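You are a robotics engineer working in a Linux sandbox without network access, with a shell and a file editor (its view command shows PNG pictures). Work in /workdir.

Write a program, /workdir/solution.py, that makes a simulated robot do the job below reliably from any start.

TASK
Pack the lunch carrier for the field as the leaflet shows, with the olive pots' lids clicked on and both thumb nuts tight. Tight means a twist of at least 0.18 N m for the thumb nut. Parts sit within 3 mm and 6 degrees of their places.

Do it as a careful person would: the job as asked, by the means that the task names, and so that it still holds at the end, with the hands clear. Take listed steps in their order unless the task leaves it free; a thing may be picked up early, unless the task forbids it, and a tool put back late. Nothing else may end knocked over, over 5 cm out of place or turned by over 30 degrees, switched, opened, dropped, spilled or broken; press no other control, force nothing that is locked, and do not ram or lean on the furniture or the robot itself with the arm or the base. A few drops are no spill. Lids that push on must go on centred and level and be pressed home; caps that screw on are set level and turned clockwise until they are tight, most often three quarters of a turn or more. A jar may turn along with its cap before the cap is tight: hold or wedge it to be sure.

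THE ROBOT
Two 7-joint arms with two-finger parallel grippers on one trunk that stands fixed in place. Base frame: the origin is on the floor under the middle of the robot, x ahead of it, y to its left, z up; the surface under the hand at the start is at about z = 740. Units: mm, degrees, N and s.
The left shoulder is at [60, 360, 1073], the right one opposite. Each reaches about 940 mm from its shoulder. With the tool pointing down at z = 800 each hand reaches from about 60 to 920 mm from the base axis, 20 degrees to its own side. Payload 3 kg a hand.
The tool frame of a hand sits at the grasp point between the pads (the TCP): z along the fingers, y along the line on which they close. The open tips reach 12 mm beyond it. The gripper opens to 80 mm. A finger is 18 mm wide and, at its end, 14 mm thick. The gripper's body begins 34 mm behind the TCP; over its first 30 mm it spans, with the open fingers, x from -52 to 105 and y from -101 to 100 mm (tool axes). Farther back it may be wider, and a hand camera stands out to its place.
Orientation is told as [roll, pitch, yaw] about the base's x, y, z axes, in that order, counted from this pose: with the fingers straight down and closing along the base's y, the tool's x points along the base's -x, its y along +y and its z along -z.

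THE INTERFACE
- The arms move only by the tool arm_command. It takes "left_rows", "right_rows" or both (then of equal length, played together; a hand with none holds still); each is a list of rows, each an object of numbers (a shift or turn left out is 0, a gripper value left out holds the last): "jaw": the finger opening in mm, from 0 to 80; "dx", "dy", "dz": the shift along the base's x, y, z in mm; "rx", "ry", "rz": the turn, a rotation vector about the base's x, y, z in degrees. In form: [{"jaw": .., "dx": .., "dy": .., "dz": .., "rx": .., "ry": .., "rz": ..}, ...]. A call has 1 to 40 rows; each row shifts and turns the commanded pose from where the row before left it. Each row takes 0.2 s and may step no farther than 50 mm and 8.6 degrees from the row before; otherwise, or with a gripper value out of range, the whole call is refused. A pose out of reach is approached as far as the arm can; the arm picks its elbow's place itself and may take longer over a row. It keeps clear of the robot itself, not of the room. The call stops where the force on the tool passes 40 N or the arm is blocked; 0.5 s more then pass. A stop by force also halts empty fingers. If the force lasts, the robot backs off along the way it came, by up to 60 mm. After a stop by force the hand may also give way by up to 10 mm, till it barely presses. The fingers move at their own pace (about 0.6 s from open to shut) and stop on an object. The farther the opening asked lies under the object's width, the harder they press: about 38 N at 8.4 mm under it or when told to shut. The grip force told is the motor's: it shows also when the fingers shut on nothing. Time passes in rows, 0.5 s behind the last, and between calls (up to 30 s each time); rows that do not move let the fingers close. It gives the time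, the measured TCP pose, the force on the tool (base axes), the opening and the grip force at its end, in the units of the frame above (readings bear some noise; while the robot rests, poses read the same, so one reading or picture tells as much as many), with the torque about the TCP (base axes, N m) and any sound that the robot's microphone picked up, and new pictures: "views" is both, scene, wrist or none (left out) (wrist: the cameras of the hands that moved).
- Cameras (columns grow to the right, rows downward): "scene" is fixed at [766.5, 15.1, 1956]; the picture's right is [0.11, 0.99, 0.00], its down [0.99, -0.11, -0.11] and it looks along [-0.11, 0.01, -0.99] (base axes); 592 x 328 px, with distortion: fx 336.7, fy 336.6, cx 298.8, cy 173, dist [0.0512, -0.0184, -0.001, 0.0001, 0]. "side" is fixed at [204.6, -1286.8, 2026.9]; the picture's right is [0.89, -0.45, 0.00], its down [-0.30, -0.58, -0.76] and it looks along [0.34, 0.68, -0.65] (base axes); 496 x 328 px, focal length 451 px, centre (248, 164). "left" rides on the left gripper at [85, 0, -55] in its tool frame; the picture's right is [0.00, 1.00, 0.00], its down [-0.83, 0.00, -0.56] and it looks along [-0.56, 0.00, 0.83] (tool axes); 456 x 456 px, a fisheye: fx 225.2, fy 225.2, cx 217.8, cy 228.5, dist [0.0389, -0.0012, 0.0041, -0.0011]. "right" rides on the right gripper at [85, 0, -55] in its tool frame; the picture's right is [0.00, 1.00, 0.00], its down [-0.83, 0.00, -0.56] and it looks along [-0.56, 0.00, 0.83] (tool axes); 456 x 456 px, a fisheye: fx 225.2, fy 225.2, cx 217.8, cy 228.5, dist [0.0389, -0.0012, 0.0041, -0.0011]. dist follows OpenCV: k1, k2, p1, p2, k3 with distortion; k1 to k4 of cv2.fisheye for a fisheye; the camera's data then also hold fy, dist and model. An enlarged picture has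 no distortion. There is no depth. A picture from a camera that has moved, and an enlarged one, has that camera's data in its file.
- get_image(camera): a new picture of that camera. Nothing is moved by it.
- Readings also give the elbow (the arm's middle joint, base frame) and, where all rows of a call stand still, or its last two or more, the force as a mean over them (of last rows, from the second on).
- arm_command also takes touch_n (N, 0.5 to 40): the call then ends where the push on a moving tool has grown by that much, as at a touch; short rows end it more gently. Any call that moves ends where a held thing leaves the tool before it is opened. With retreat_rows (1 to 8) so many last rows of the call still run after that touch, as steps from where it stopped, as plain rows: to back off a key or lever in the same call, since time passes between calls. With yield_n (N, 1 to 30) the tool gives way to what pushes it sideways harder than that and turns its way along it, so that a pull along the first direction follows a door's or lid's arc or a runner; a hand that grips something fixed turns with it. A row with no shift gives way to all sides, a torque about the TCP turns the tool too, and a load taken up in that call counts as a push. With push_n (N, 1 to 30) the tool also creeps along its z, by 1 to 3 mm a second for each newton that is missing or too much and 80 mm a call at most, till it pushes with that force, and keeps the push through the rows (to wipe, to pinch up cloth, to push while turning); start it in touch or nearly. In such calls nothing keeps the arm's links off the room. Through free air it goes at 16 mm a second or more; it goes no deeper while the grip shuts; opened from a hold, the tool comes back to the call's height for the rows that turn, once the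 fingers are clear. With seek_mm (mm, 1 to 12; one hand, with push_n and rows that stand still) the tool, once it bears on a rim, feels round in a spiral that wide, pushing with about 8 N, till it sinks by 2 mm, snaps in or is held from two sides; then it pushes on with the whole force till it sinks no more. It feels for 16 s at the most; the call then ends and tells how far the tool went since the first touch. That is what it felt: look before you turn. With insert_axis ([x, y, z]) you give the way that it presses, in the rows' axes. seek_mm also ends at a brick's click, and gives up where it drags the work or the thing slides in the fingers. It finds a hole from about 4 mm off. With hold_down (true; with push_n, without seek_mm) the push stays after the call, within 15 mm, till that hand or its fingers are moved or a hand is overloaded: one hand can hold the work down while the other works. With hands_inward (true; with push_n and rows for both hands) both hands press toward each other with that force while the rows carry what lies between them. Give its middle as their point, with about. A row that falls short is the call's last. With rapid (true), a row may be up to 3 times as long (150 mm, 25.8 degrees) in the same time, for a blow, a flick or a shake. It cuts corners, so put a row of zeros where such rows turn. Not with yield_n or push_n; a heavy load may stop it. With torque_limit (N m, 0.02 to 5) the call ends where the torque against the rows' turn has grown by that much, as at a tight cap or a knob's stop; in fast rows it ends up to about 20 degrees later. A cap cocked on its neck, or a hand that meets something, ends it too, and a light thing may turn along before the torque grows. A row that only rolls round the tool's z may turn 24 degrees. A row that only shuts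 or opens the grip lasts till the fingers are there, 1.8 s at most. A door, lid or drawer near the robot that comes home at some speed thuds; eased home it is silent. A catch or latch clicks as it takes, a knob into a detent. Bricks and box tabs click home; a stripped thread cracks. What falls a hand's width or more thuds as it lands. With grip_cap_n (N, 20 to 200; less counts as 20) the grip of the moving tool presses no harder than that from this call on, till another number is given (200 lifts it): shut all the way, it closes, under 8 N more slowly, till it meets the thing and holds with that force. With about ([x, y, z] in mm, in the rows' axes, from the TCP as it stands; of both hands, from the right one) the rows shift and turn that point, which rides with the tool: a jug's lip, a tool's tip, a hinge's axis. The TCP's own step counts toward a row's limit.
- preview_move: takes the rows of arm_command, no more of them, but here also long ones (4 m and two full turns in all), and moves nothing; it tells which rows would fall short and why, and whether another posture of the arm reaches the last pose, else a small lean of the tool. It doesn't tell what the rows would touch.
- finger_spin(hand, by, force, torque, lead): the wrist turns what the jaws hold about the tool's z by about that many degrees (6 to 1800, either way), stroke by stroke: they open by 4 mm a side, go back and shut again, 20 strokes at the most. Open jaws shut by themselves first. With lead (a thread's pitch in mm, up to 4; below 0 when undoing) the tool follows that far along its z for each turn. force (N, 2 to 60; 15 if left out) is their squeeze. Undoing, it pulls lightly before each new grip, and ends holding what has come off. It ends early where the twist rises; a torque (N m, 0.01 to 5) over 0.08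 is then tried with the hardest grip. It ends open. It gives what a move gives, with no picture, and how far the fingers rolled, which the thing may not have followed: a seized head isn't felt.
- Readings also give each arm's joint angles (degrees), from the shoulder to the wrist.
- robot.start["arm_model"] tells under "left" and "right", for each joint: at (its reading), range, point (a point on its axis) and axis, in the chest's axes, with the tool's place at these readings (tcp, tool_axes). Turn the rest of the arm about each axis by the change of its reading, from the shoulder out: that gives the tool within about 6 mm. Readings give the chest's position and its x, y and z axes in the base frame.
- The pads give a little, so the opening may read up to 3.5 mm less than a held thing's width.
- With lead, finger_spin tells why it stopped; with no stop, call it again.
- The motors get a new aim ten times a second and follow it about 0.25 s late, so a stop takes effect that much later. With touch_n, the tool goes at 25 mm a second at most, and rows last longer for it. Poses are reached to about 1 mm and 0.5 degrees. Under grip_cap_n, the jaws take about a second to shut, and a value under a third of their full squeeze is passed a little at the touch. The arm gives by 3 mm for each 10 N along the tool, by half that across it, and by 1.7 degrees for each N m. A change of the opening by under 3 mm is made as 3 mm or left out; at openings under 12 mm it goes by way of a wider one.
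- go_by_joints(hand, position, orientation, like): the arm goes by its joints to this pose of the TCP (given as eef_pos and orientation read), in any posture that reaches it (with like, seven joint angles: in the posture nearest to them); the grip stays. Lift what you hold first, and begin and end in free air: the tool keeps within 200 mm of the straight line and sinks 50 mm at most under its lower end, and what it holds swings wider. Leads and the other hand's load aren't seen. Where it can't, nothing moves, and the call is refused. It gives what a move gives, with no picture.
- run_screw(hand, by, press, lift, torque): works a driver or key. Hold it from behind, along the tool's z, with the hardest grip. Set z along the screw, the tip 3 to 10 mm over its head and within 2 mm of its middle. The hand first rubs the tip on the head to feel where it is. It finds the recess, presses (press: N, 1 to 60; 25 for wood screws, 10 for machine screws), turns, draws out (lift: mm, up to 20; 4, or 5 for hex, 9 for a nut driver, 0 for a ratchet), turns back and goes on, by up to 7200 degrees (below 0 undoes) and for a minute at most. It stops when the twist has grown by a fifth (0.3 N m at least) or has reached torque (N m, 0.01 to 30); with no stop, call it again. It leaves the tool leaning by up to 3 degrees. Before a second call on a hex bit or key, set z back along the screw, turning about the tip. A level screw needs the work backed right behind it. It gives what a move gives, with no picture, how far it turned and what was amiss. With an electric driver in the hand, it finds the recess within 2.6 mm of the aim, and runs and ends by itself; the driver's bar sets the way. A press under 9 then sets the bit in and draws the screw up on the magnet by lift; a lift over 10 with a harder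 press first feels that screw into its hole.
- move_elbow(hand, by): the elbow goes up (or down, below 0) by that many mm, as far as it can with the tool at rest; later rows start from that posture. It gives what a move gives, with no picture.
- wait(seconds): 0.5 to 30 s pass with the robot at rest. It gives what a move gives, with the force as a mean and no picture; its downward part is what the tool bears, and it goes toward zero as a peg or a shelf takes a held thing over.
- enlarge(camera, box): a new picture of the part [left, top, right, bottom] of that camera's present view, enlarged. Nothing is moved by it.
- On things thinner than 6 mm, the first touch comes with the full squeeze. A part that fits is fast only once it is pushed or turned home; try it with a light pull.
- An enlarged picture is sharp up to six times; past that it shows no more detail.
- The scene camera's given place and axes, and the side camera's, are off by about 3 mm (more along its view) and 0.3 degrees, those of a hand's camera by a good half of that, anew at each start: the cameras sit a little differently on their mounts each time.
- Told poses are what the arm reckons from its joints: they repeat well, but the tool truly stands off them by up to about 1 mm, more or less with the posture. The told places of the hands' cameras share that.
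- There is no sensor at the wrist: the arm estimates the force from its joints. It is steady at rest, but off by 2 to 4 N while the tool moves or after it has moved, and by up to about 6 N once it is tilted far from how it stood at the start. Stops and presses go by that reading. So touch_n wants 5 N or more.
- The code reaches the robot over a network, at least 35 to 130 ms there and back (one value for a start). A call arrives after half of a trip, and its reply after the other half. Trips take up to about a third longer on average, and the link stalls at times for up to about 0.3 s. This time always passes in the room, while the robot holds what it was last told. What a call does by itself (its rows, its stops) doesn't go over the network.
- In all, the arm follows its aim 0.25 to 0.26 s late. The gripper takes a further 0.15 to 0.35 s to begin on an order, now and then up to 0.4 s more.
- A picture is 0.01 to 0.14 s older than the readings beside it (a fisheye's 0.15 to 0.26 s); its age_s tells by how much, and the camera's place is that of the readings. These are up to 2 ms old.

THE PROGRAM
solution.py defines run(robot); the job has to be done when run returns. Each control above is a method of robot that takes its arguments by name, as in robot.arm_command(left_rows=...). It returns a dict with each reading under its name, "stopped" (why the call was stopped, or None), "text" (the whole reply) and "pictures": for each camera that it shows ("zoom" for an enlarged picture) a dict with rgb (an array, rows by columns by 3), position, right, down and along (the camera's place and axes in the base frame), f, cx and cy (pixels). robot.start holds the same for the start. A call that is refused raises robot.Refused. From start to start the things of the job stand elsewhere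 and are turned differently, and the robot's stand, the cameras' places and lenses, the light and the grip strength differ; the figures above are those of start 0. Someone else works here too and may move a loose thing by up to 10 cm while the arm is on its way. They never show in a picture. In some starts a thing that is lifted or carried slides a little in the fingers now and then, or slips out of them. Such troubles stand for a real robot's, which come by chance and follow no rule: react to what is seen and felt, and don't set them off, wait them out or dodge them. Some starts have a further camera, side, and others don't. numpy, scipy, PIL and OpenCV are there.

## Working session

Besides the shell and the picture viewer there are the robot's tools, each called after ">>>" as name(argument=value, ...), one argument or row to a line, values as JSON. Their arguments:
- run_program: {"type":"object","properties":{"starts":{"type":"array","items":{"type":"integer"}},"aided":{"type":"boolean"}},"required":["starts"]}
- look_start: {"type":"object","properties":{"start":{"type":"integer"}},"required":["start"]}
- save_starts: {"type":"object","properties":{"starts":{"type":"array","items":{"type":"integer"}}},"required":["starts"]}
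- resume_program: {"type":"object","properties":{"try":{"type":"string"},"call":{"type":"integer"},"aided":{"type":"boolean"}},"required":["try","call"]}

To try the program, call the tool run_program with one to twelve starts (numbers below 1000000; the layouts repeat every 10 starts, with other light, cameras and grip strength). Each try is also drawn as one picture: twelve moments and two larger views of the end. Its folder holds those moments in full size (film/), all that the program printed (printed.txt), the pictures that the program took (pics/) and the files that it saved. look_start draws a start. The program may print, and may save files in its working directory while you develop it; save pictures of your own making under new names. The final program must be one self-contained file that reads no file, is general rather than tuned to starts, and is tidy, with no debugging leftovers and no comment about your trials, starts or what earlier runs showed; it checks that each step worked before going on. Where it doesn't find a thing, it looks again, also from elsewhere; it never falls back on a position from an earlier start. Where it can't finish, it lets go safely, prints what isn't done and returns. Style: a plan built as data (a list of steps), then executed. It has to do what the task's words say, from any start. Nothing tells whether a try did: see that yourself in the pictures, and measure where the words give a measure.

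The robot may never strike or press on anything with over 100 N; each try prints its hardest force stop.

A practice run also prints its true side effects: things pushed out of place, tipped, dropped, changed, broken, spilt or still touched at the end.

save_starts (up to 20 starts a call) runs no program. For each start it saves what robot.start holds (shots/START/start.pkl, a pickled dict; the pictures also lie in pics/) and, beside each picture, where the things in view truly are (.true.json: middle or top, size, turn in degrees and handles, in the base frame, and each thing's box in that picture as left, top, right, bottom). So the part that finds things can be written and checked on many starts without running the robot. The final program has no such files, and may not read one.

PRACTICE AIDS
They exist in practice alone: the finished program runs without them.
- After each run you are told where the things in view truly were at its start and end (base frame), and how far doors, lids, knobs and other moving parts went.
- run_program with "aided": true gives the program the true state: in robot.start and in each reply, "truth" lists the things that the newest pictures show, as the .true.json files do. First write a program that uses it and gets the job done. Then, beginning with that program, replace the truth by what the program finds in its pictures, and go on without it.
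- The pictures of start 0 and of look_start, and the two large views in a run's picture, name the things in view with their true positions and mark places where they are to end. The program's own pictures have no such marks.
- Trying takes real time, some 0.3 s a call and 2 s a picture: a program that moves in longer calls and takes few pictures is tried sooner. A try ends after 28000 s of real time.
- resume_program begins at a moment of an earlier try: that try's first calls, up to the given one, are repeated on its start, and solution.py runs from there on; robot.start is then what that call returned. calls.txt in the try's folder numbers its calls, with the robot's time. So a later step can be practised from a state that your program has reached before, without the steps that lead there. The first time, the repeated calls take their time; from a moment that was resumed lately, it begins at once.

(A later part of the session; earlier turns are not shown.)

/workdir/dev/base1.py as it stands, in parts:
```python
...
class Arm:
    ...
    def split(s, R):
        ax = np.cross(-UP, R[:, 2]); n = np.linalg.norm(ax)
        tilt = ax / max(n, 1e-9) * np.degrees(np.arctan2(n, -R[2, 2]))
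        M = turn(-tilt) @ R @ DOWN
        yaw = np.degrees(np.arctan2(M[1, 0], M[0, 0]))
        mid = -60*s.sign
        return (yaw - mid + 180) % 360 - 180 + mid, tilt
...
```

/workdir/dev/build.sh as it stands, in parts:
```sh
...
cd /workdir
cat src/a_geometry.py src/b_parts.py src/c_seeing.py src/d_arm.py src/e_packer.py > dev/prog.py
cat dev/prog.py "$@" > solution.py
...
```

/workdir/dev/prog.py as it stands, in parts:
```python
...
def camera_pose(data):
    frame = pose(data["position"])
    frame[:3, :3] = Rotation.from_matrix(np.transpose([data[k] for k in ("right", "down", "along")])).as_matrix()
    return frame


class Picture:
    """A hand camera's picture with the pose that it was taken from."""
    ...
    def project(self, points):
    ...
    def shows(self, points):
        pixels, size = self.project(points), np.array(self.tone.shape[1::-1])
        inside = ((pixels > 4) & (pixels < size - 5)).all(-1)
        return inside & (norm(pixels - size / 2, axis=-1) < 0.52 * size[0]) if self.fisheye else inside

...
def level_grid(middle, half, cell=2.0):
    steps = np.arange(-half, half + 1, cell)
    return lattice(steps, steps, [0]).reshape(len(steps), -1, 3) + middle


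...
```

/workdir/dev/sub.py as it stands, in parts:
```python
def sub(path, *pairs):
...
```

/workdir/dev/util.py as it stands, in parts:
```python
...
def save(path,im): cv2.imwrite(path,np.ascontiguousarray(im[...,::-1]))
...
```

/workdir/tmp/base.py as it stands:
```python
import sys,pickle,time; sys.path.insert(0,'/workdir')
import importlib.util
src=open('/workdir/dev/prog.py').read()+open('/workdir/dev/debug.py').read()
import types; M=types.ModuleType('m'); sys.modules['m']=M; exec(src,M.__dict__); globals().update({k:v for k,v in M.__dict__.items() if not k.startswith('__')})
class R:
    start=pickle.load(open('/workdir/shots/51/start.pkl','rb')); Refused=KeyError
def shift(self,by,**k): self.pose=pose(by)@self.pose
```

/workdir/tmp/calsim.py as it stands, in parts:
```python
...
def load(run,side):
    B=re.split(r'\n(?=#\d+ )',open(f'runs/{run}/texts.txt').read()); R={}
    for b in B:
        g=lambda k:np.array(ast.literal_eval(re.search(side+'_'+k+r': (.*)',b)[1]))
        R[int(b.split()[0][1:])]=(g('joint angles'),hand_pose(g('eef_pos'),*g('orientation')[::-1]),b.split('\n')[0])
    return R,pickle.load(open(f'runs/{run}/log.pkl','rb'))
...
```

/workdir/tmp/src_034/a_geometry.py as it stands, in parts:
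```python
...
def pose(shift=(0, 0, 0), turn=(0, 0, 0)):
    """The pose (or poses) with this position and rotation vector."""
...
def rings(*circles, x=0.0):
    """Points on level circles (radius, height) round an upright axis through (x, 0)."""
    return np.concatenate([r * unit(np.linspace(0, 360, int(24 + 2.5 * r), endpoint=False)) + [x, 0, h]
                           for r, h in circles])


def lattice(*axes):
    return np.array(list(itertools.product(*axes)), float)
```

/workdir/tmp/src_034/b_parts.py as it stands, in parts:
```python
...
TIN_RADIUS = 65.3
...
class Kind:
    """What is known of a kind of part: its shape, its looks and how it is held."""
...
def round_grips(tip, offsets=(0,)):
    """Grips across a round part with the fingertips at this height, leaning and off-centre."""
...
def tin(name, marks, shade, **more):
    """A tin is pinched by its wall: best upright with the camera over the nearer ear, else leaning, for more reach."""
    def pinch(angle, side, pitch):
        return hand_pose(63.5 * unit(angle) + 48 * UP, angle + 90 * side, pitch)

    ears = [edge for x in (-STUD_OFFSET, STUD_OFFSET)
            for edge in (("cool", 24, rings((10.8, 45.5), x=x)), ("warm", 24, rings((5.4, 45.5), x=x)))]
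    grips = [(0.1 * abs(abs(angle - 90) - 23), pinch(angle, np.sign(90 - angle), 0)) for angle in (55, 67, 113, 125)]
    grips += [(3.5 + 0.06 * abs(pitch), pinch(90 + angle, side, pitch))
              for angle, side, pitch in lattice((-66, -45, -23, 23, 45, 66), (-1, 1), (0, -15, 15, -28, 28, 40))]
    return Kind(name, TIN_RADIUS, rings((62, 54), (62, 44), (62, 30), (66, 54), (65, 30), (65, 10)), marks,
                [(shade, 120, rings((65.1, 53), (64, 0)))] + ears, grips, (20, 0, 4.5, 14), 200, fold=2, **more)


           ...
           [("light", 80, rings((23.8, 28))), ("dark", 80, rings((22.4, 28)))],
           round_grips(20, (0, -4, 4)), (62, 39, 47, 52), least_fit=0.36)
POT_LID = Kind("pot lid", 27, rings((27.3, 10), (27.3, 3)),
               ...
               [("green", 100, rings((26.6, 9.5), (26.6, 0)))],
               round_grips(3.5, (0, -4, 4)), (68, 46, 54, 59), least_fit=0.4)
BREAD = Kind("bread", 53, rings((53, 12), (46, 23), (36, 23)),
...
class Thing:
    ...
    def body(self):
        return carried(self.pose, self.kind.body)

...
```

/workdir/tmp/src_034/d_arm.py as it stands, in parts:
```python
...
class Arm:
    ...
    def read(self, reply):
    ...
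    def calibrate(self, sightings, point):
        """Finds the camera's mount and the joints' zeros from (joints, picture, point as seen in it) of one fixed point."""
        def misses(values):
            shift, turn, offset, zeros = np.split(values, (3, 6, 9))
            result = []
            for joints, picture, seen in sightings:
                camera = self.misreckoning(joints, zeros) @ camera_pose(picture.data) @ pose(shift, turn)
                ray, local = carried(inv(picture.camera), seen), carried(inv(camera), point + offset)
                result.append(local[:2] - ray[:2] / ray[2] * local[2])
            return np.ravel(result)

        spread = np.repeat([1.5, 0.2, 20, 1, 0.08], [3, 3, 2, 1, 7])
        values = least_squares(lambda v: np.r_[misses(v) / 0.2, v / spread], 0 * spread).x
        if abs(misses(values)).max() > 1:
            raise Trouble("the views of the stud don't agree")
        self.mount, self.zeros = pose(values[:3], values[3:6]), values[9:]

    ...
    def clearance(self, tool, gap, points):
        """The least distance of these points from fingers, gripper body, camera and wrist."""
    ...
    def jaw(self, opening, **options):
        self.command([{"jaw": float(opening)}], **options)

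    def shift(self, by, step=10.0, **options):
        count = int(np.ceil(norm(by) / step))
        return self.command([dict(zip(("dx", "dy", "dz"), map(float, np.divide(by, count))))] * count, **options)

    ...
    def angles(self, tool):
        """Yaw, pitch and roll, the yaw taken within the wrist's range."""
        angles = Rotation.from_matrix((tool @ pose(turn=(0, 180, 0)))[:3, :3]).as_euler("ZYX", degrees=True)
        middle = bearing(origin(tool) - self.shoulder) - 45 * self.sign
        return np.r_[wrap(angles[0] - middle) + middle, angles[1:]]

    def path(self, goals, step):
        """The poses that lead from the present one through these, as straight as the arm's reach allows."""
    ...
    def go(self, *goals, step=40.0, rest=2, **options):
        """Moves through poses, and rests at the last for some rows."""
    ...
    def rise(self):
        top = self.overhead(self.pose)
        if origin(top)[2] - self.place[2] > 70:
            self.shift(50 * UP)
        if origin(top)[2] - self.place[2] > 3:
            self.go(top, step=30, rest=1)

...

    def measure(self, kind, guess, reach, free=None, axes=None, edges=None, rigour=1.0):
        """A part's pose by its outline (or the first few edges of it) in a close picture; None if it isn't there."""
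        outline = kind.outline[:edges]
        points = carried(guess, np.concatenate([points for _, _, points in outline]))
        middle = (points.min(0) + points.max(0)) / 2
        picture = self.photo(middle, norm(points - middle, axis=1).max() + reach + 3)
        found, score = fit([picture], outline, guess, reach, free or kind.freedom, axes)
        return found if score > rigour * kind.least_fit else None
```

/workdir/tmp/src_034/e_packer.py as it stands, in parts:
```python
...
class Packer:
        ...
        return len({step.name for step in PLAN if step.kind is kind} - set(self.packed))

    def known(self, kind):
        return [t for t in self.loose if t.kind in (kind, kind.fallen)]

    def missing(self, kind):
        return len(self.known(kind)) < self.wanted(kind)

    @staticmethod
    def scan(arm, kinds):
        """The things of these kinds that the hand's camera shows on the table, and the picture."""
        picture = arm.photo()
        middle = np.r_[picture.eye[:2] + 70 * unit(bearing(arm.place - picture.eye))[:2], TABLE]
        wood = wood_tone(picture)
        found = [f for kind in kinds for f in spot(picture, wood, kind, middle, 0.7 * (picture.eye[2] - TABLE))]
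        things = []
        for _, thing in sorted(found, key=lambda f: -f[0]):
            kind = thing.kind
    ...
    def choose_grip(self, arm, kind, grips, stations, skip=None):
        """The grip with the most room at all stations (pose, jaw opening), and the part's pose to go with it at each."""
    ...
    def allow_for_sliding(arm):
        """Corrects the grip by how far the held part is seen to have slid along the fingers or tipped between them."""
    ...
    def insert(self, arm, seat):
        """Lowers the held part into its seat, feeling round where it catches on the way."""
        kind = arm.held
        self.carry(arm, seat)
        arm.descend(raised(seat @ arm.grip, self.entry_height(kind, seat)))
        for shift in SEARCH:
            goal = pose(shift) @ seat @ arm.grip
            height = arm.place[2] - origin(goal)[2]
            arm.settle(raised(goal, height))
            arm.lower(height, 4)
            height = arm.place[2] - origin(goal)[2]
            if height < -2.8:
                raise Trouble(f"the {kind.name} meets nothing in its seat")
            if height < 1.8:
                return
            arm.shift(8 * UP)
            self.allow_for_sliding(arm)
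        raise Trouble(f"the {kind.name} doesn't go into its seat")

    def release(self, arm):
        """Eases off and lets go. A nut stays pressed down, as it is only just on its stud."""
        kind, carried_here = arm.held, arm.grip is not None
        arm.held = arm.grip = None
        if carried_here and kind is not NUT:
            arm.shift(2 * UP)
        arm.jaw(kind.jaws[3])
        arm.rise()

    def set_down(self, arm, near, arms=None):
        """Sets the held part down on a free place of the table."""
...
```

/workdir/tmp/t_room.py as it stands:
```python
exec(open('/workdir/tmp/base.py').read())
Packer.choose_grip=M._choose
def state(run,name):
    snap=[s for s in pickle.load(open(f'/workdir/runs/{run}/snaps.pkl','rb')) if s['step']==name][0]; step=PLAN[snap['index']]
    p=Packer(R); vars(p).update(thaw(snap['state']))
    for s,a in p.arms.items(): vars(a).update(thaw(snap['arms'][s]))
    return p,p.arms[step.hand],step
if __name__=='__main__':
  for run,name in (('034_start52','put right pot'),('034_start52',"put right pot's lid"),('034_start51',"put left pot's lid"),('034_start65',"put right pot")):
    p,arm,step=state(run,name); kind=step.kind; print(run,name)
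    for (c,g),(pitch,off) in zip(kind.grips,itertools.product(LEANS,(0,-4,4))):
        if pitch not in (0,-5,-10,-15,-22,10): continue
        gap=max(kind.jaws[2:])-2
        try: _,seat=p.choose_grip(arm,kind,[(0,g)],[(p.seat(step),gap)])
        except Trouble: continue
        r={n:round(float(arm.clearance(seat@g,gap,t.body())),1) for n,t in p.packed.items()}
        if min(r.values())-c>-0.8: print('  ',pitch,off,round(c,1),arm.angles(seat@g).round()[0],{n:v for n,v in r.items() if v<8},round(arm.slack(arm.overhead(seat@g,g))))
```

```bash
cd /workdir && cat > dev/catches.py <<'E'
import re,sys,glob,collections
n=collections.Counter(); H=collections.defaultdict(list)
for f in sorted(x for a in sys.argv[1:] for x in glob.glob(f'/workdir/runs/{a}*/dbg.txt')):
    for b in open(f).read().split('\n== ')[1:]:
        name=b.split(' (')[0]
        if not name.startswith('put'): continue
        ev=[]
        for l in b.splitlines():
            if 'lowered' in l: ev.append(l.split()[2])
            elif ' hand ' in l and ' d [' in l: ev.append('('+','.join(str(round(float(v))) for v in l.split(' d [')[1].split(']')[0].split())+')')
            elif l.startswith('put') and ':' in l and ('seat' in l or 'place' in l or 'way' in l or 'tipped' in l): ev.append('!')
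        if len(ev)>1: print(f.split('/')[3].replace('_start','.'),name[4:],' '.join(ev)[:110])
        elif ev: H[name.split()[-1] if 'carrier' not in name else 'cover'].append(float(ev[0]))
print({k:(len(v),min(v),max(v)) for k,v in H.items()})
E
python3 dev/catches.py 024 028 032 034
```

```text
024.21 red tin (0,2,-1) (0,3,-1) 0.3
024.21 far right pepper (-8,4,-4) (-7,6,10) 0.0
024.21 far left pepper (-8,6,10) (-7,6,9) 0.0
024.21 near right pepper (-5,3,-5) (-3,2,-3) -0.3
024.21 near left pepper (-8,3,-5) (-7,3,-5) -0.3
024.21 blue tin (0,1,0) (0,1,1) 0.1
024.21 left pot (1,0,0) (0,0,0) -0.3
024.21 right pot (0,0,0) (0,0,0) -0.3
024.21 left pot's lid (0,0,0) (0,0,0) 0.6
024.21 right pot's lid (0,1,0) (0,1,-1) 1.0
024.21 cream tin (0,-1,0) (1,-5,-4) -0.7
024.21 bread (2,-4,0) (0,-2,0) -0.5
024.21 carrier lid (0,0,-1) (0,0,-1) 0.2
024.21 handle (1,-2,-1) (1,-1,-2) -0.3
024.21 right nut (0,0,-1) (0,1,0) -0.5
024.21 left nut (-1,1,0) 0.3 (-1,0,0) (-2,0,0) -0.1
024.22 red tin (0,0,1) (0,0,1) -0.3
024.22 far right pepper (1,0,-2) (-8,8,13) 0.8
024.22 far left pepper (-2,1,-1) (-9,9,13) 0.6
024.22 near right pepper (-6,4,-4) (-4,4,5) 0.9
024.22 near left pepper (-5,3,-4) (-3,1,-2) -0.3
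024.22 blue tin (0,0,1) (-1,1,1) 0.0
024.22 left pot (0,1,0) (0,0,0) 0.1
024.22 right pot (0,0,0) (0,1,0) -0.2
024.22 left pot's lid (0,0,0) (1,0,0) 0.6
024.22 right pot's lid (0,0,0) (-1,0,0) -0.3
024.22 cream tin (0,-1,-1) (0,8,5) -0.4
024.22 bread (8,-11,5) (-1,-2,2) 0.0
024.22 carrier lid (0,0,-1) (0,0,-1) 0.3
024.22 handle (1,-2,-1) (1,-1,-1) -0.4
024.22 right nut (-1,1,0) (-2,2,0) 0.6
024.22 left nut (-1,1,0) 0.3 (-1,1,-1) (-1,1,0) 0.2
024.23 red tin (0,0,0) (0,1,0) 0.0
024.23 far right pepper (-5,3,-3) (-9,7,12) 0.1
024.23 far left pepper (-3,1,-2) (-8,5,9) 0.3
024.23 near right pepper (0,0,-1) (-4,5,8) 0.1 (-8,3,-4) (-6,5,7) 0.4
024.23 near left pepper (-5,3,-3) (-3,2,-2) 0.4
024.23 blue tin (-1,-1,0) (0,1,1) -0.6
024.23 left pot (-1,0,0) (-1,0,0) -0.3
024.23 right pot (0,0,0) (0,0,0) 0.0
024.23 left pot's lid (0,0,0) (1,-1,0) 0.3
024.23 right pot's lid (-1,0,0) (-1,0,0) 2.4 (-2,-1,4) 0.8
024.23 cream tin (0,-1,0) (0,6,5) 0.8
024.23 bread (2,-4,-3) (-2,-2,2) 0.4
024.23 carrier lid (0,0,-1) (0,0,-1) 0.5
024.23 handle (1,1,-1) (1,0,-1) 0.5
024.23 right nut (-1,1,0) (-2,1,0) 0.2
024.23 left nut (0,0,0) 0.1 (-1,1,-1) (-1,1,-1) 0.5
024.24 red tin (0,0,1) (0,0,1) 0.0
024.24 far right pepper (-8,6,-6) (-8,8,12) 0.7
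024.24 far left pepper (-3,2,-2) (-3,1,-2) -0.4
024.24 near right pepper (-6,2,-4) (-3,2,2) -0.6
024.24 near left pepper (-5,3,-4) (-3,3,-2) 0.5
024.24 blue tin (0,1,1) (-1,1,1) 1.7
024.24 left pot (-1,0,0) (0,0,0) 0.1
024.24 right pot (1,-1,0) (1,-1,0) -0.5
024.24 left pot's lid (-1,0,0) (0,0,0) 1.1
024.24 right pot's lid (0,0,0) (0,0,-1) 0.4
024.24 cream tin (0,0,0) (0,-2,-3) 0.5
024.24 bread (-2,1,-6) (-2,-2,1) -0.1 (-2,-1,0) (-2,-1,0) -0.5
024.24 carrier lid (0,-1,-1) (0,0,-1) 0.1
024.24 handle (0,-1,0) (1,-1,-1) -0.5
024.24 right nut (-2,1,0) (-1,0,-1) (-1,0,0) -0.5
024.24 left nut (-1,0,-1) (-1,2,-2) (-2,1,-3) (-2,0,-3) -1.0
024.25 red tin (0,1,1) (0,1,1) -0.5
024.25 far right pepper (-9,9,13) (-9,8,13) 0.3
024.25 far left pepper (-5,3,-4) (-3,2,-3) -0.8
024.25 near right pepper (-6,3,-4) (-3,2,-2) -0.1
024.25 near left pepper (-5,4,-4) (-5,3,-5) 0.5
024.25 blue tin (0,1,1) (0,2,1) 0.1
024.25 left pot (-1,0,0) (-1,0,0) -0.1
024.25 right pot (1,0,0) (0,0,0) -0.2
024.25 left pot's lid (0,1,0) (1,0,0) 0.0
024.25 right pot's lid (0,0,0) (0,1,0) 0.6
024.25 cream tin (0,0,0) (0,6,4) -0.2
024.25 bread (-4,2,-11) (-3,0,0) 0.4
024.25 carrier lid (0,0,0) (0,1,0) 0.1
024.26 red tin (0,2,2) (0,3,1) 0.2
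024.26 far right pepper (-8,5,-5) (-8,5,-5) 0.7
024.26 far left pepper (-10,7,9) (-9,6,10) -0.7
024.26 near right pepper (-2,1,-2) (-3,3,2) 0.8
024.26 near left pepper (-5,3,-3) (-3,2,-1) -0.7
024.26 blue tin (-1,1,0) (-1,2,0) 0.3
024.26 left pot (-1,0,0) (-1,0,0) -0.1
024.26 right pot (1,0,0) (1,0,0) -0.3
024.26 left pot's lid (0,0,0) (0,0,0) 3.5 (0,0,0) 0.6
024.26 right pot's lid (0,0,0) (1,0,0) 0.1
024.26 cream tin (0,0,0) (0,7,5) -0.1
024.26 bread (0,2,-9) (-3,0,0) 0.8
024.26 carrier lid (0,-1,-1) (0,-1,-1) -0.8
024.26 handle (0,0,0) (1,0,-1) 0.1
024.26 right nut (-1,1,0) (-1,1,0) 0.4
024.26 left nut (-2,1,0) 0.9 (0,0,-1) (-1,1,-1) -0.5
024.27 red tin (0,2,0) (0,3,-1) 0.3
024.27 far right pepper (-1,0,-3) (-7,6,9) -0.6
024.27 far left pepper (-5,3,-4) (-3,2,-3) 0.6
024.27 near right pepper (-2,1,-1) (0,0,-1) -0.1
024.27 near left pepper (-5,3,-4) (-2,1,-2) -0.1
024.27 blue tin (0,0,0) (0,0,0) 0.3
024.27 left pot (1,0,0) (1,-1,0) -0.1
024.27 right pot (0,0,0) (0,0,0) 0.5
024.27 left pot's lid (-1,-1,0) (0,-1,-1) -0.6
024.27 right pot's lid (0,-1,0) (0,-1,0) 0.5
024.27 cream tin (0,0,-1) (0,-3,-4) -0.6
024.27 bread (-3,6,1) (-1,-1,-1) 0.1
024.27 carrier lid (0,-2,-1) (0,-2,-1) -0.9
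024.27 handle (1,-2,-1) (1,-1,-2) -0.9
024.27 right nut (-1,0,-1) (-1,1,-1) 0.3
024.27 left nut (0,0,-1) 1.2 (-1,1,0) (-2,1,-1) 0.0
024.28 red tin (0,1,1) (0,2,0)
024.29 red tin (0,0,1) (0,0,0) -0.4
024.29 far right pepper (-9,8,12) (-8,7,12) 0.2
024.29 far left pepper (-5,3,-4) (-6,5,9) -0.5
024.29 near right pepper (-5,2,-4) (-4,2,-2) -0.3
024.29 near left pepper (-5,2,-4) (-3,1,-2) -0.5
024.29 blue tin (-1,2,0) (-1,3,0) 79.4 (-1,2,0) 0.4
024.29 left pot (0,0,0) (1,0,0) -0.4
024.29 right pot (0,0,0) (0,0,0) -0.2
024.29 left pot's lid (0,1,0) (0,1,0) 0.6
024.29 right pot's lid (0,1,0) (0,1,-1) 3.5 (1,3,0) 3.7 (1,3,-1) 7.6 (1,3,-1) 4.3 (2,3,-4) 3.0 (1,2,0) 7.0 (2,3,-2) 3.9 (1,2,-2) 8.6 
024.29 cream tin (0,-1,0) (1,-5,-2) 32.5 (1,-6,-2) 0.1
024.29 bread (7,-10,0) (0,-2,1) 0.0
024.29 carrier lid (1,0,-1) (2,0,-1) -0.3
024.29 handle (-1,-6,1) (2,-3,-2) (1,-1,-2) -0.5
024.29 right nut (0,1,-1) (0,1,0) -0.4
024.29 left nut (0,1,-1) -0.2 (0,1,-1) (-1,0,0) (-1,0,0) -0.2
024.30 red tin (0,1,0) (0,1,0) -0.6
024.30 far right pepper (-8,5,-4) (-8,7,10) 0.4
024.30 far left pepper (-6,4,-5) (-2,1,-1) -0.6
024.30 near right pepper (-4,3,-3) (-4,3,-3) 0.5
024.30 near left pepper (-4,2,-3) (-3,2,-2) 0.2
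024.30 blue tin (0,0,0) (0,1,1) 0.3
024.30 left pot (1,0,0) (1,0,0) 0.7
024.30 right pot (0,0,0) (0,-1,0) 0.4
024.30 left pot's lid (-1,0,-1) (0,-1,-1) -0.3
024.30 right pot's lid (0,0,0) (0,0,-1) 0.8
024.30 cream tin (0,0,0) (0,-4,-4) 0.0
024.30 bread (0,3,8) (0,-2,0) 0.3
024.30 carrier lid (0,-1,-1) (0,-1,-1) -0.6
024.30 handle (-2,3,4) (0,0,0) -0.4
024.30 right nut (-1,-1,0) (-1,-1,0) -0.3
024.30 left nut (0,-1,0) -0.5 (0,0,0) (-1,0,0) -0.2
028.24 near right pepper 1.8 -0.4
028.24 carrier lid 4.7 (0,5,-1) 0.3
028.29 right pot 2.2 (-1,3,0) -0.7
028.29 cream tin 33.0 (0,-5,-2) 0.1
028.29 left nut -0.7 0.0
028.31 blue tin 82.4 (-1,1,0) 80.3 (0,1,0) 81.3 (0,1,-1) -0.4
028.31 left nut 1.1 -0.5
028.32 bread -0.4 0.9
028.32 left nut -0.3 0.8
028.33 right pot's lid 0.0 4.2 (0,-1,1) 3.3 (0,0,3) 3.8 (0,-1,1) 0.9
028.33 right nut 2.8 (-2,2,0) -0.7
028.34 red tin -3.7 ! -5.2 1.4
028.34 bread -0.2 0.4
028.34 carrier lid 5.6 (1,6,-1) 0.3
028.34 left nut 0.2 0.1
028.35 left nut 0.3 -0.1
028.36 left pot 3.1 (0,2,0) 0.0
028.36 cream tin 32.7 (1,-7,-5) 7.9 (0,7,6) 2.7 (1,-5,-2) 1.2
028.36 left nut 0.2 0.1
028.37 left nut -0.7 0.4
028.38 right pot 2.8 (0,2,0) 0.4
028.38 left nut 0.3 0.5
028.39 left pot's lid 2.5 (0,-2,6) 3.7 (-2,0,4) 4.8 (-2,0,5) 3.4 (-1,0,5) 0.8
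028.39 right nut 2.2 (1,1,-3) 1.8
028.39 left nut 1.4 0.4
032.50 near left pepper -0.4 -0.0
032.50 left pot's lid 2.3 (1,1,-1) 0.6
032.50 left nut 0.5 -0.7
032.51 left pot 10.0 (-3,3,-2) 6.2 (-3,4,-2) -0.9
032.51 right pot 3.4 (5,-2,1) -0.4 6.2 (5,-2,1) 5.1 (4,-2,1) 3.9 (5,-3,0) -1.0
032.51 left pot's lid 4.9 (1,0,-3) 3.6 (2,0,-3) 4.3 (1,-1,-3) 11.6 (4,-3,0) 1.8 (4,-1,-9) 5.0 (3,-2,-1) 3.9 (2,-1,-2) 2.8 (8,1,-18) 
032.51 right pot's lid 2.0 (-3,1,4) 2.5 (-3,2,6) 4.7 (-4,3,7) 4.8 (-6,4,8) 12.3 (-4,3,0) 17.3 (-3,2,1) 18.4 (-3,1,1) 16.5 (-4,2,0) 17
032.51 cream tin 33.7 (-1,7,3) 34.3 (0,-1,-4) 32.8 (0,-2,-4) 1.3
032.51 left nut 0.4 0.3
032.51 right nut 2.5 (3,2,-1) -1.3 -0.1
032.52 far left pepper -3.3 ! -4.4 0.2
032.53 left nut 0.1 0.0
032.54 near right pepper 19.5 (-4,3,-2) -0.3
032.54 blue tin 80.6 (0,1,3) 80.9 (0,0,3) 79.7 (0,0,4) 0.7
032.54 cream tin 42.2 (0,-2,-2) -0.1
032.54 left nut -0.7 0.0
032.55 left pot's lid -0.1 ! 4.2 1.2
032.55 left nut -0.6 0.2
032.57 left nut -0.6 -0.8
032.57 right nut 22.5 (-2,0,0) 8.9 (-2,2,0) 3.3 (-2,2,0) -0.0
032.58 far right pepper 0.4 1.1 0.4
032.58 left nut 0.5 0.3
032.59 cream tin 33.2 (1,-5,-2) 32.5 (0,-5,-2) 32.7 (0,-6,-1) 33.0 (9,10,-4) 32.7 (1,-5,-2) 31.6 (0,-5,-2) 34.2 (0,-5,-2) 33.2 
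032.59 left nut 1.0 -0.8
032.60 blue tin 82.4 (0,2,1) 0.6
032.60 left nut -1.2 -1.0
032.61 red tin 131.8 (0,3,-1) -2.4
032.61 right pot's lid -0.2 ! 3.4 (0,-1,-1) 0.5
032.61 left nut -0.8 0.5
034.24 red tin 130.0 (-1,2,0) -2.1
034.24 near right pepper -0.0 0.1
034.51 blue tin 83.0 (1,1,1) 79.1 (0,1,1) 82.8 (1,0,1) 0.1
034.51 left pot's lid 4.4 (2,-1,-3) 2.6 (4,-1,-7) 10.2 (4,-2,0) 5.1 (5,-1,-5) 5.1 (5,-3,0) 8.4 (4,-3,0) 11.7 (4,-3,0) 3.6 (4,-3,-2) 
034.51 left nut 0.1 -0.0
034.52 near left pepper 5.8 (-8,10,-7) 1.3 (-8,5,-5) 1.3 -0.2
034.52 cream tin 3.9 (0,0,0) 4.2 (0,0,0) 3.5 (0,-1,0) 3.2 (0,7,4) 9.1 (0,0,0) 3.3 (0,6,4) 4.6 (0,0,-1) 4.3 (0,0,0) 3.1 (0,7,4) 
034.54 red tin 132.4 (0,0,1) 0.5
034.54 far left pepper -3.6 ! 7.9 0.1
034.54 right pot's lid 3.9 (1,0,1) 0.3
034.54 left nut -0.3 -0.1
034.56 left pot's lid 2.6 (0,-1,-2) -0.2
034.56 cream tin 37.6 (-1,5,-4) 37.6 (-1,5,-3) 36.9 (-1,5,-4) 38.1 (-1,5,-4) 31.8 (-5,5,-5) 33.0 (-1,10,-3) 4.8 (1,2,0) 3.9 (-4
034.56 left nut 1.1 -0.5
034.61 left pot 0.3 0.6
034.61 left pot's lid 5.3 (3,2,-1) 1.2
034.61 left nut 0.3 0.1
034.62 left nut -0.4 -0.6
034.63 blue tin 82.9 (0,0,1) 81.8 (0,0,1) -0.2
034.63 left nut -0.8 0.4
034.64 blue tin 81.9 (0,0,1) -0.4
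034.64 right pot's lid 2.6 (1,1,-1) 0.2
034.64 cream tin 31.4 (0,-2,-2) 33.9 (0,-3,-2) 31.9 (0,-3,-2) -0.7
034.64 left nut 1.1 0.0
034.65 left nut 0.6 1.3
034.65 right nut 2.8 (1,0,0) 3.2 (1,0,0) -0.6
034.66 bread -0.4 0.6
034.66 left nut 1.3 -0.3
034.67 far right pepper 2.0 (-5,4,-4) 2.2 (1,0,1) 2.1 (-5,4,-2) 3.0 (2,0,-1) 0.8
034.67 left pot's lid 3.9 (1,2,0) 1.5
034.67 left nut -0.5 0.4
{'tin': (82, -0.6, 1.8), 'pepper': (129, -3.1, 1.0), 'pot': (59, -1.1, 0.9), 'lid': (51, -0.7, 1.9), 'bread': (28, -1.0, 0.8), 'handle': (31, -2.2, 0.2), 'nut': (27, -1.0, 1.7), 'cover': (29, -0.8, 1.2)}
```

```bash
cd /workdir/dev && python3 - <<'E'
from sub import sub
sub('e_packer.py',
(("    @staticmethod\n    def allow_for_sliding","    @staticmethod\n    def entry_height"),""),
("            self.allow_for_sliding(arm)\n",""),
("""        arm.jaw(kind.jaws[3])
        arm.rise()
""","""        arm.jaw(kind.jaws[3])
        arm.shift(-30 * arm.pose[:3, 2], step=5)
        arm.rise()
"""),
("Eases off and lets go.","Eases off, lets go and draws the fingers back."),
)
sub('d_arm.py',("free=None, axes=None, edges=None","free=None, edges=None"),("free or kind.freedom, axes)","free or kind.freedom)"),("1, 0.08]","1, 0.12]"))
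sub('b_parts.py',("""    return Kind(name, TIN_RADIUS, rings((62, 54), (62, 44), (62, 30), (66, 54), (65, 30), (65, 10)), marks,
""","""    return Kind(name, TIN_RADIUS, rings(*lattice([61.5], np.arange(26, 55, 4)), (66, 54), (65, 30), (65, 10)), marks,
"""),
("round_grips(20, (0, -4, 4)), (62, 39, 47, 52)","round_grips(20, (0, -6, 6)), (62, 39, 47, 51)"),
("round_grips(3.5, (0, -4, 4)), (68, 46, 54, 59)","round_grips(3.5, (0, -6, 6)), (68, 46, 54, 58)"))
E
./build.sh dev/debug.py; cd ..; sed -i 's/(0,-4,4)/(0,-6,6)/; s/-c>-0.8/-c>-1.3/; s/gap=max(kind.jaws\[2:\])-2/gap=max(kind.jaws[2:])/' tmp/t_room.py; python3 tmp/t_room.py
```

```text
1444 solution.py
034_start52 put right pot
   -5 6 1.1 -77.0 {'left stud': 0.9, 'right stud': 0.5, 'blue tin': 0.7} 35
   -10 0 0.5 -77.0 {'left stud': 0.9, 'right stud': 0.0, 'blue tin': -0.8} 31
   -10 6 1.4 -77.0 {'left stud': 0.9, 'right stud': 5.0, 'blue tin': 1.9} 30
   -15 0 0.9 -77.0 {'left stud': 0.9, 'right stud': 5.4, 'blue tin': 0.1} 26
   -15 6 1.8 -72.0 {'blue tin': 1.0} 30
034_start52 put right pot's lid
   -10 6 1.4 -77.0 {'left stud': 1.0, 'right stud': 4.3, 'blue tin': 1.5, 'right pot': 5.0} 32
   -15 6 1.8 -77.0 {'left stud': 1.0, 'blue tin': 1.5, 'right pot': 5.0} 27
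034_start51 put left pot's lid
   -5 6 1.1 101.0 {'left stud': 0.9, 'right stud': 1.3, 'blue tin': 2.0, 'left pot': 5.0} 3
   -10 0 0.5 101.0 {'left stud': -0.3, 'right stud': 1.3, 'blue tin': -0.3, 'left pot': 5.0} 7
   -10 6 1.4 81.0 {'left stud': 5.8, 'right stud': 2.2, 'blue tin': 1.3, 'left pot': 5.0} 22
   -15 6 1.8 81.0 {'right stud': 2.2, 'blue tin': 1.5, 'left pot': 5.0} 33
034_start65 put right pot
   -5 6 1.1 -76.0 {'left stud': 1.6, 'right stud': 1.0, 'blue tin': 0.7} 13
   -10 0 0.5 -76.0 {'left stud': 1.6, 'right stud': 0.1, 'blue tin': -0.8} 10
   -10 6 1.4 -76.0 {'left stud': 1.6, 'right stud': 5.6, 'blue tin': 1.9} 9
   -15 0 0.9 -76.0 {'left stud': 1.6, 'right stud': 5.9, 'blue tin': 0.1} 6
   -15 6 1.8 -76.0 {'left stud': 1.6, 'blue tin': 3.2} 4
```

```bash
cd /workdir && cat > tmp/t_room2.py <<'E'
import sys; sys.path.insert(0,'tmp')
from t_room import *
for run in ('034_start62','034_start65'):
  for name in ('put far right pepper','put far left pepper','put near right pepper','put near left pepper','put bread'):
    p,arm,step=state(run,name); kind=step.kind; out=[]
    for less in (2,0):
        gap=max(kind.jaws[2:])-less; t0=time.time()
        g,seat=p.choose_grip(arm,kind,kind.grips,[(p.seat(step),gap)])
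        r={n:round(float(arm.clearance(seat@g,gap,t.body())),1) for n,t in p.packed.items()}
        out.append(f"{arm.angles(seat@g).round()[:2]} c{[round(c,1) for c,x in kind.grips if x is g][0]} "+str({n[:10]:v for n,v in r.items() if v<5})+f" {time.time()-t0:.1f}s")
    print(name[4:14],*out)
E
python3 tmp/t_room2.py
```

```text
far right  [-41. -15.] c1.5 {} 0.1s [-41. -15.] c1.5 {} 0.1s
far left p [ 54. -15.] c1.5 {'red tin': 4.5, 'far right ': 4.3} 0.2s [-126.   15.] c1.5 {'red tin': 3.8, 'far right ': 4.3} 0.2s
near right [49. 15.] c0.9 {'red tin': 3.2} 0.4s [49. 15.] c0.9 {'red tin': 2.6} 0.4s
near left  [-46.  10.] c0.5 {'left stud': 2.0, 'red tin': 1.0, 'far left p': 3.7} 0.5s [-46.  10.] c0.5 {'left stud': 2.0, 'red tin': 0.6, 'far left p': 3.4} 0.5s
bread [75. -5.] c0.2 {'cream tin': 4.1} 0.1s [75. -5.] c0.2 {'cream tin': 4.1} 0.1s
far right  [-41. -15.] c1.5 {} 0.1s [-41. -15.] c1.5 {} 0.1s
far left p [ 54. -15.] c1.5 {'red tin': 4.5} 0.2s [ 54. -15.] c1.5 {'red tin': 3.8} 0.2s
near right [-131.  -15.] c0.9 {'right stud': 3.9, 'red tin': 3.2} 0.4s [49. 15.] c0.9 {'right stud': 3.9, 'red tin': 2.6} 0.4s
near left  [-46.  10.] c0.5 {'left stud': 2.2, 'red tin': 1.0, 'far left p': 4.2} 0.5s [-221.  -10.] c1.1 {'left stud': 1.4, 'far left p': 3.0, 'near right': 3.1} 0.5s
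bread [75. -5.] c0.2 {'cream tin': 4.1} 0.1s [75. -5.] c0.2 {'cream tin': 4.1} 0.1s
```

```bash
cd /workdir && cat > dev/crop.py <<'E'
"""crop.py  RUN:from:x,y,z ... -> the nearest hand pictures of these points"""
import sys,glob,json; sys.path.insert(0,'/workdir/dev')
from prog import *
from PIL import Image
rows=[]
for a in sys.argv[1:]:
    run,first,pt=a.split(':'); pt=np.array([float(v) for v in pt.split(',')]); C=[]
    for f in sorted(glob.glob(f'/workdir/runs/{run}/pics/*.json')):
        if 'true' in f or int(f.split('/')[-1].split('_')[0])<int(first): continue
        d=json.load(open(f)); d['rgb']=np.array(Image.open(f[:-4]+'png').convert('RGB')); p=Picture(d,camera_pose(d))
        if p.shows(pt[None])[0] and all(norm(p.eye-q.eye)>30 for _,q in C): C.append((norm(p.eye-pt),p))
    row=[]
    for _,p in sorted(C,key=lambda c:c[0])[:6]:
        g=level_grid(pt,50,0.5)[::-1,::-1]; row.append(cv2.remap(p.data['rgb'],p.project(g).astype(np.float32),None,cv2.INTER_CUBIC))
    rows.append(np.hstack(row+[0*row[0]]*(6-len(row))))
Image.fromarray(np.vstack(rows)).save('/workdir/tmp/m.png')
E
grep -B1 -m1 "has left" runs/032_start56/dbg.txt | head -1; grep -m1 -A3 "has left" runs/032_start56/dbg.txt | cut -c1-40; python3 dev/crop.py 034_start24:110:747,-113,764 032_start56:53:620,182,760
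```

```text
    heard: thud
put far left pepper: the pepper has left
  #176 p49 fit carrier lid 0.83 at [ 822
  #176 p49 fit olive pot 0.57 at [ 604.4
  #176 p49 fit thumb nut 0.52 at [ 636.8
```

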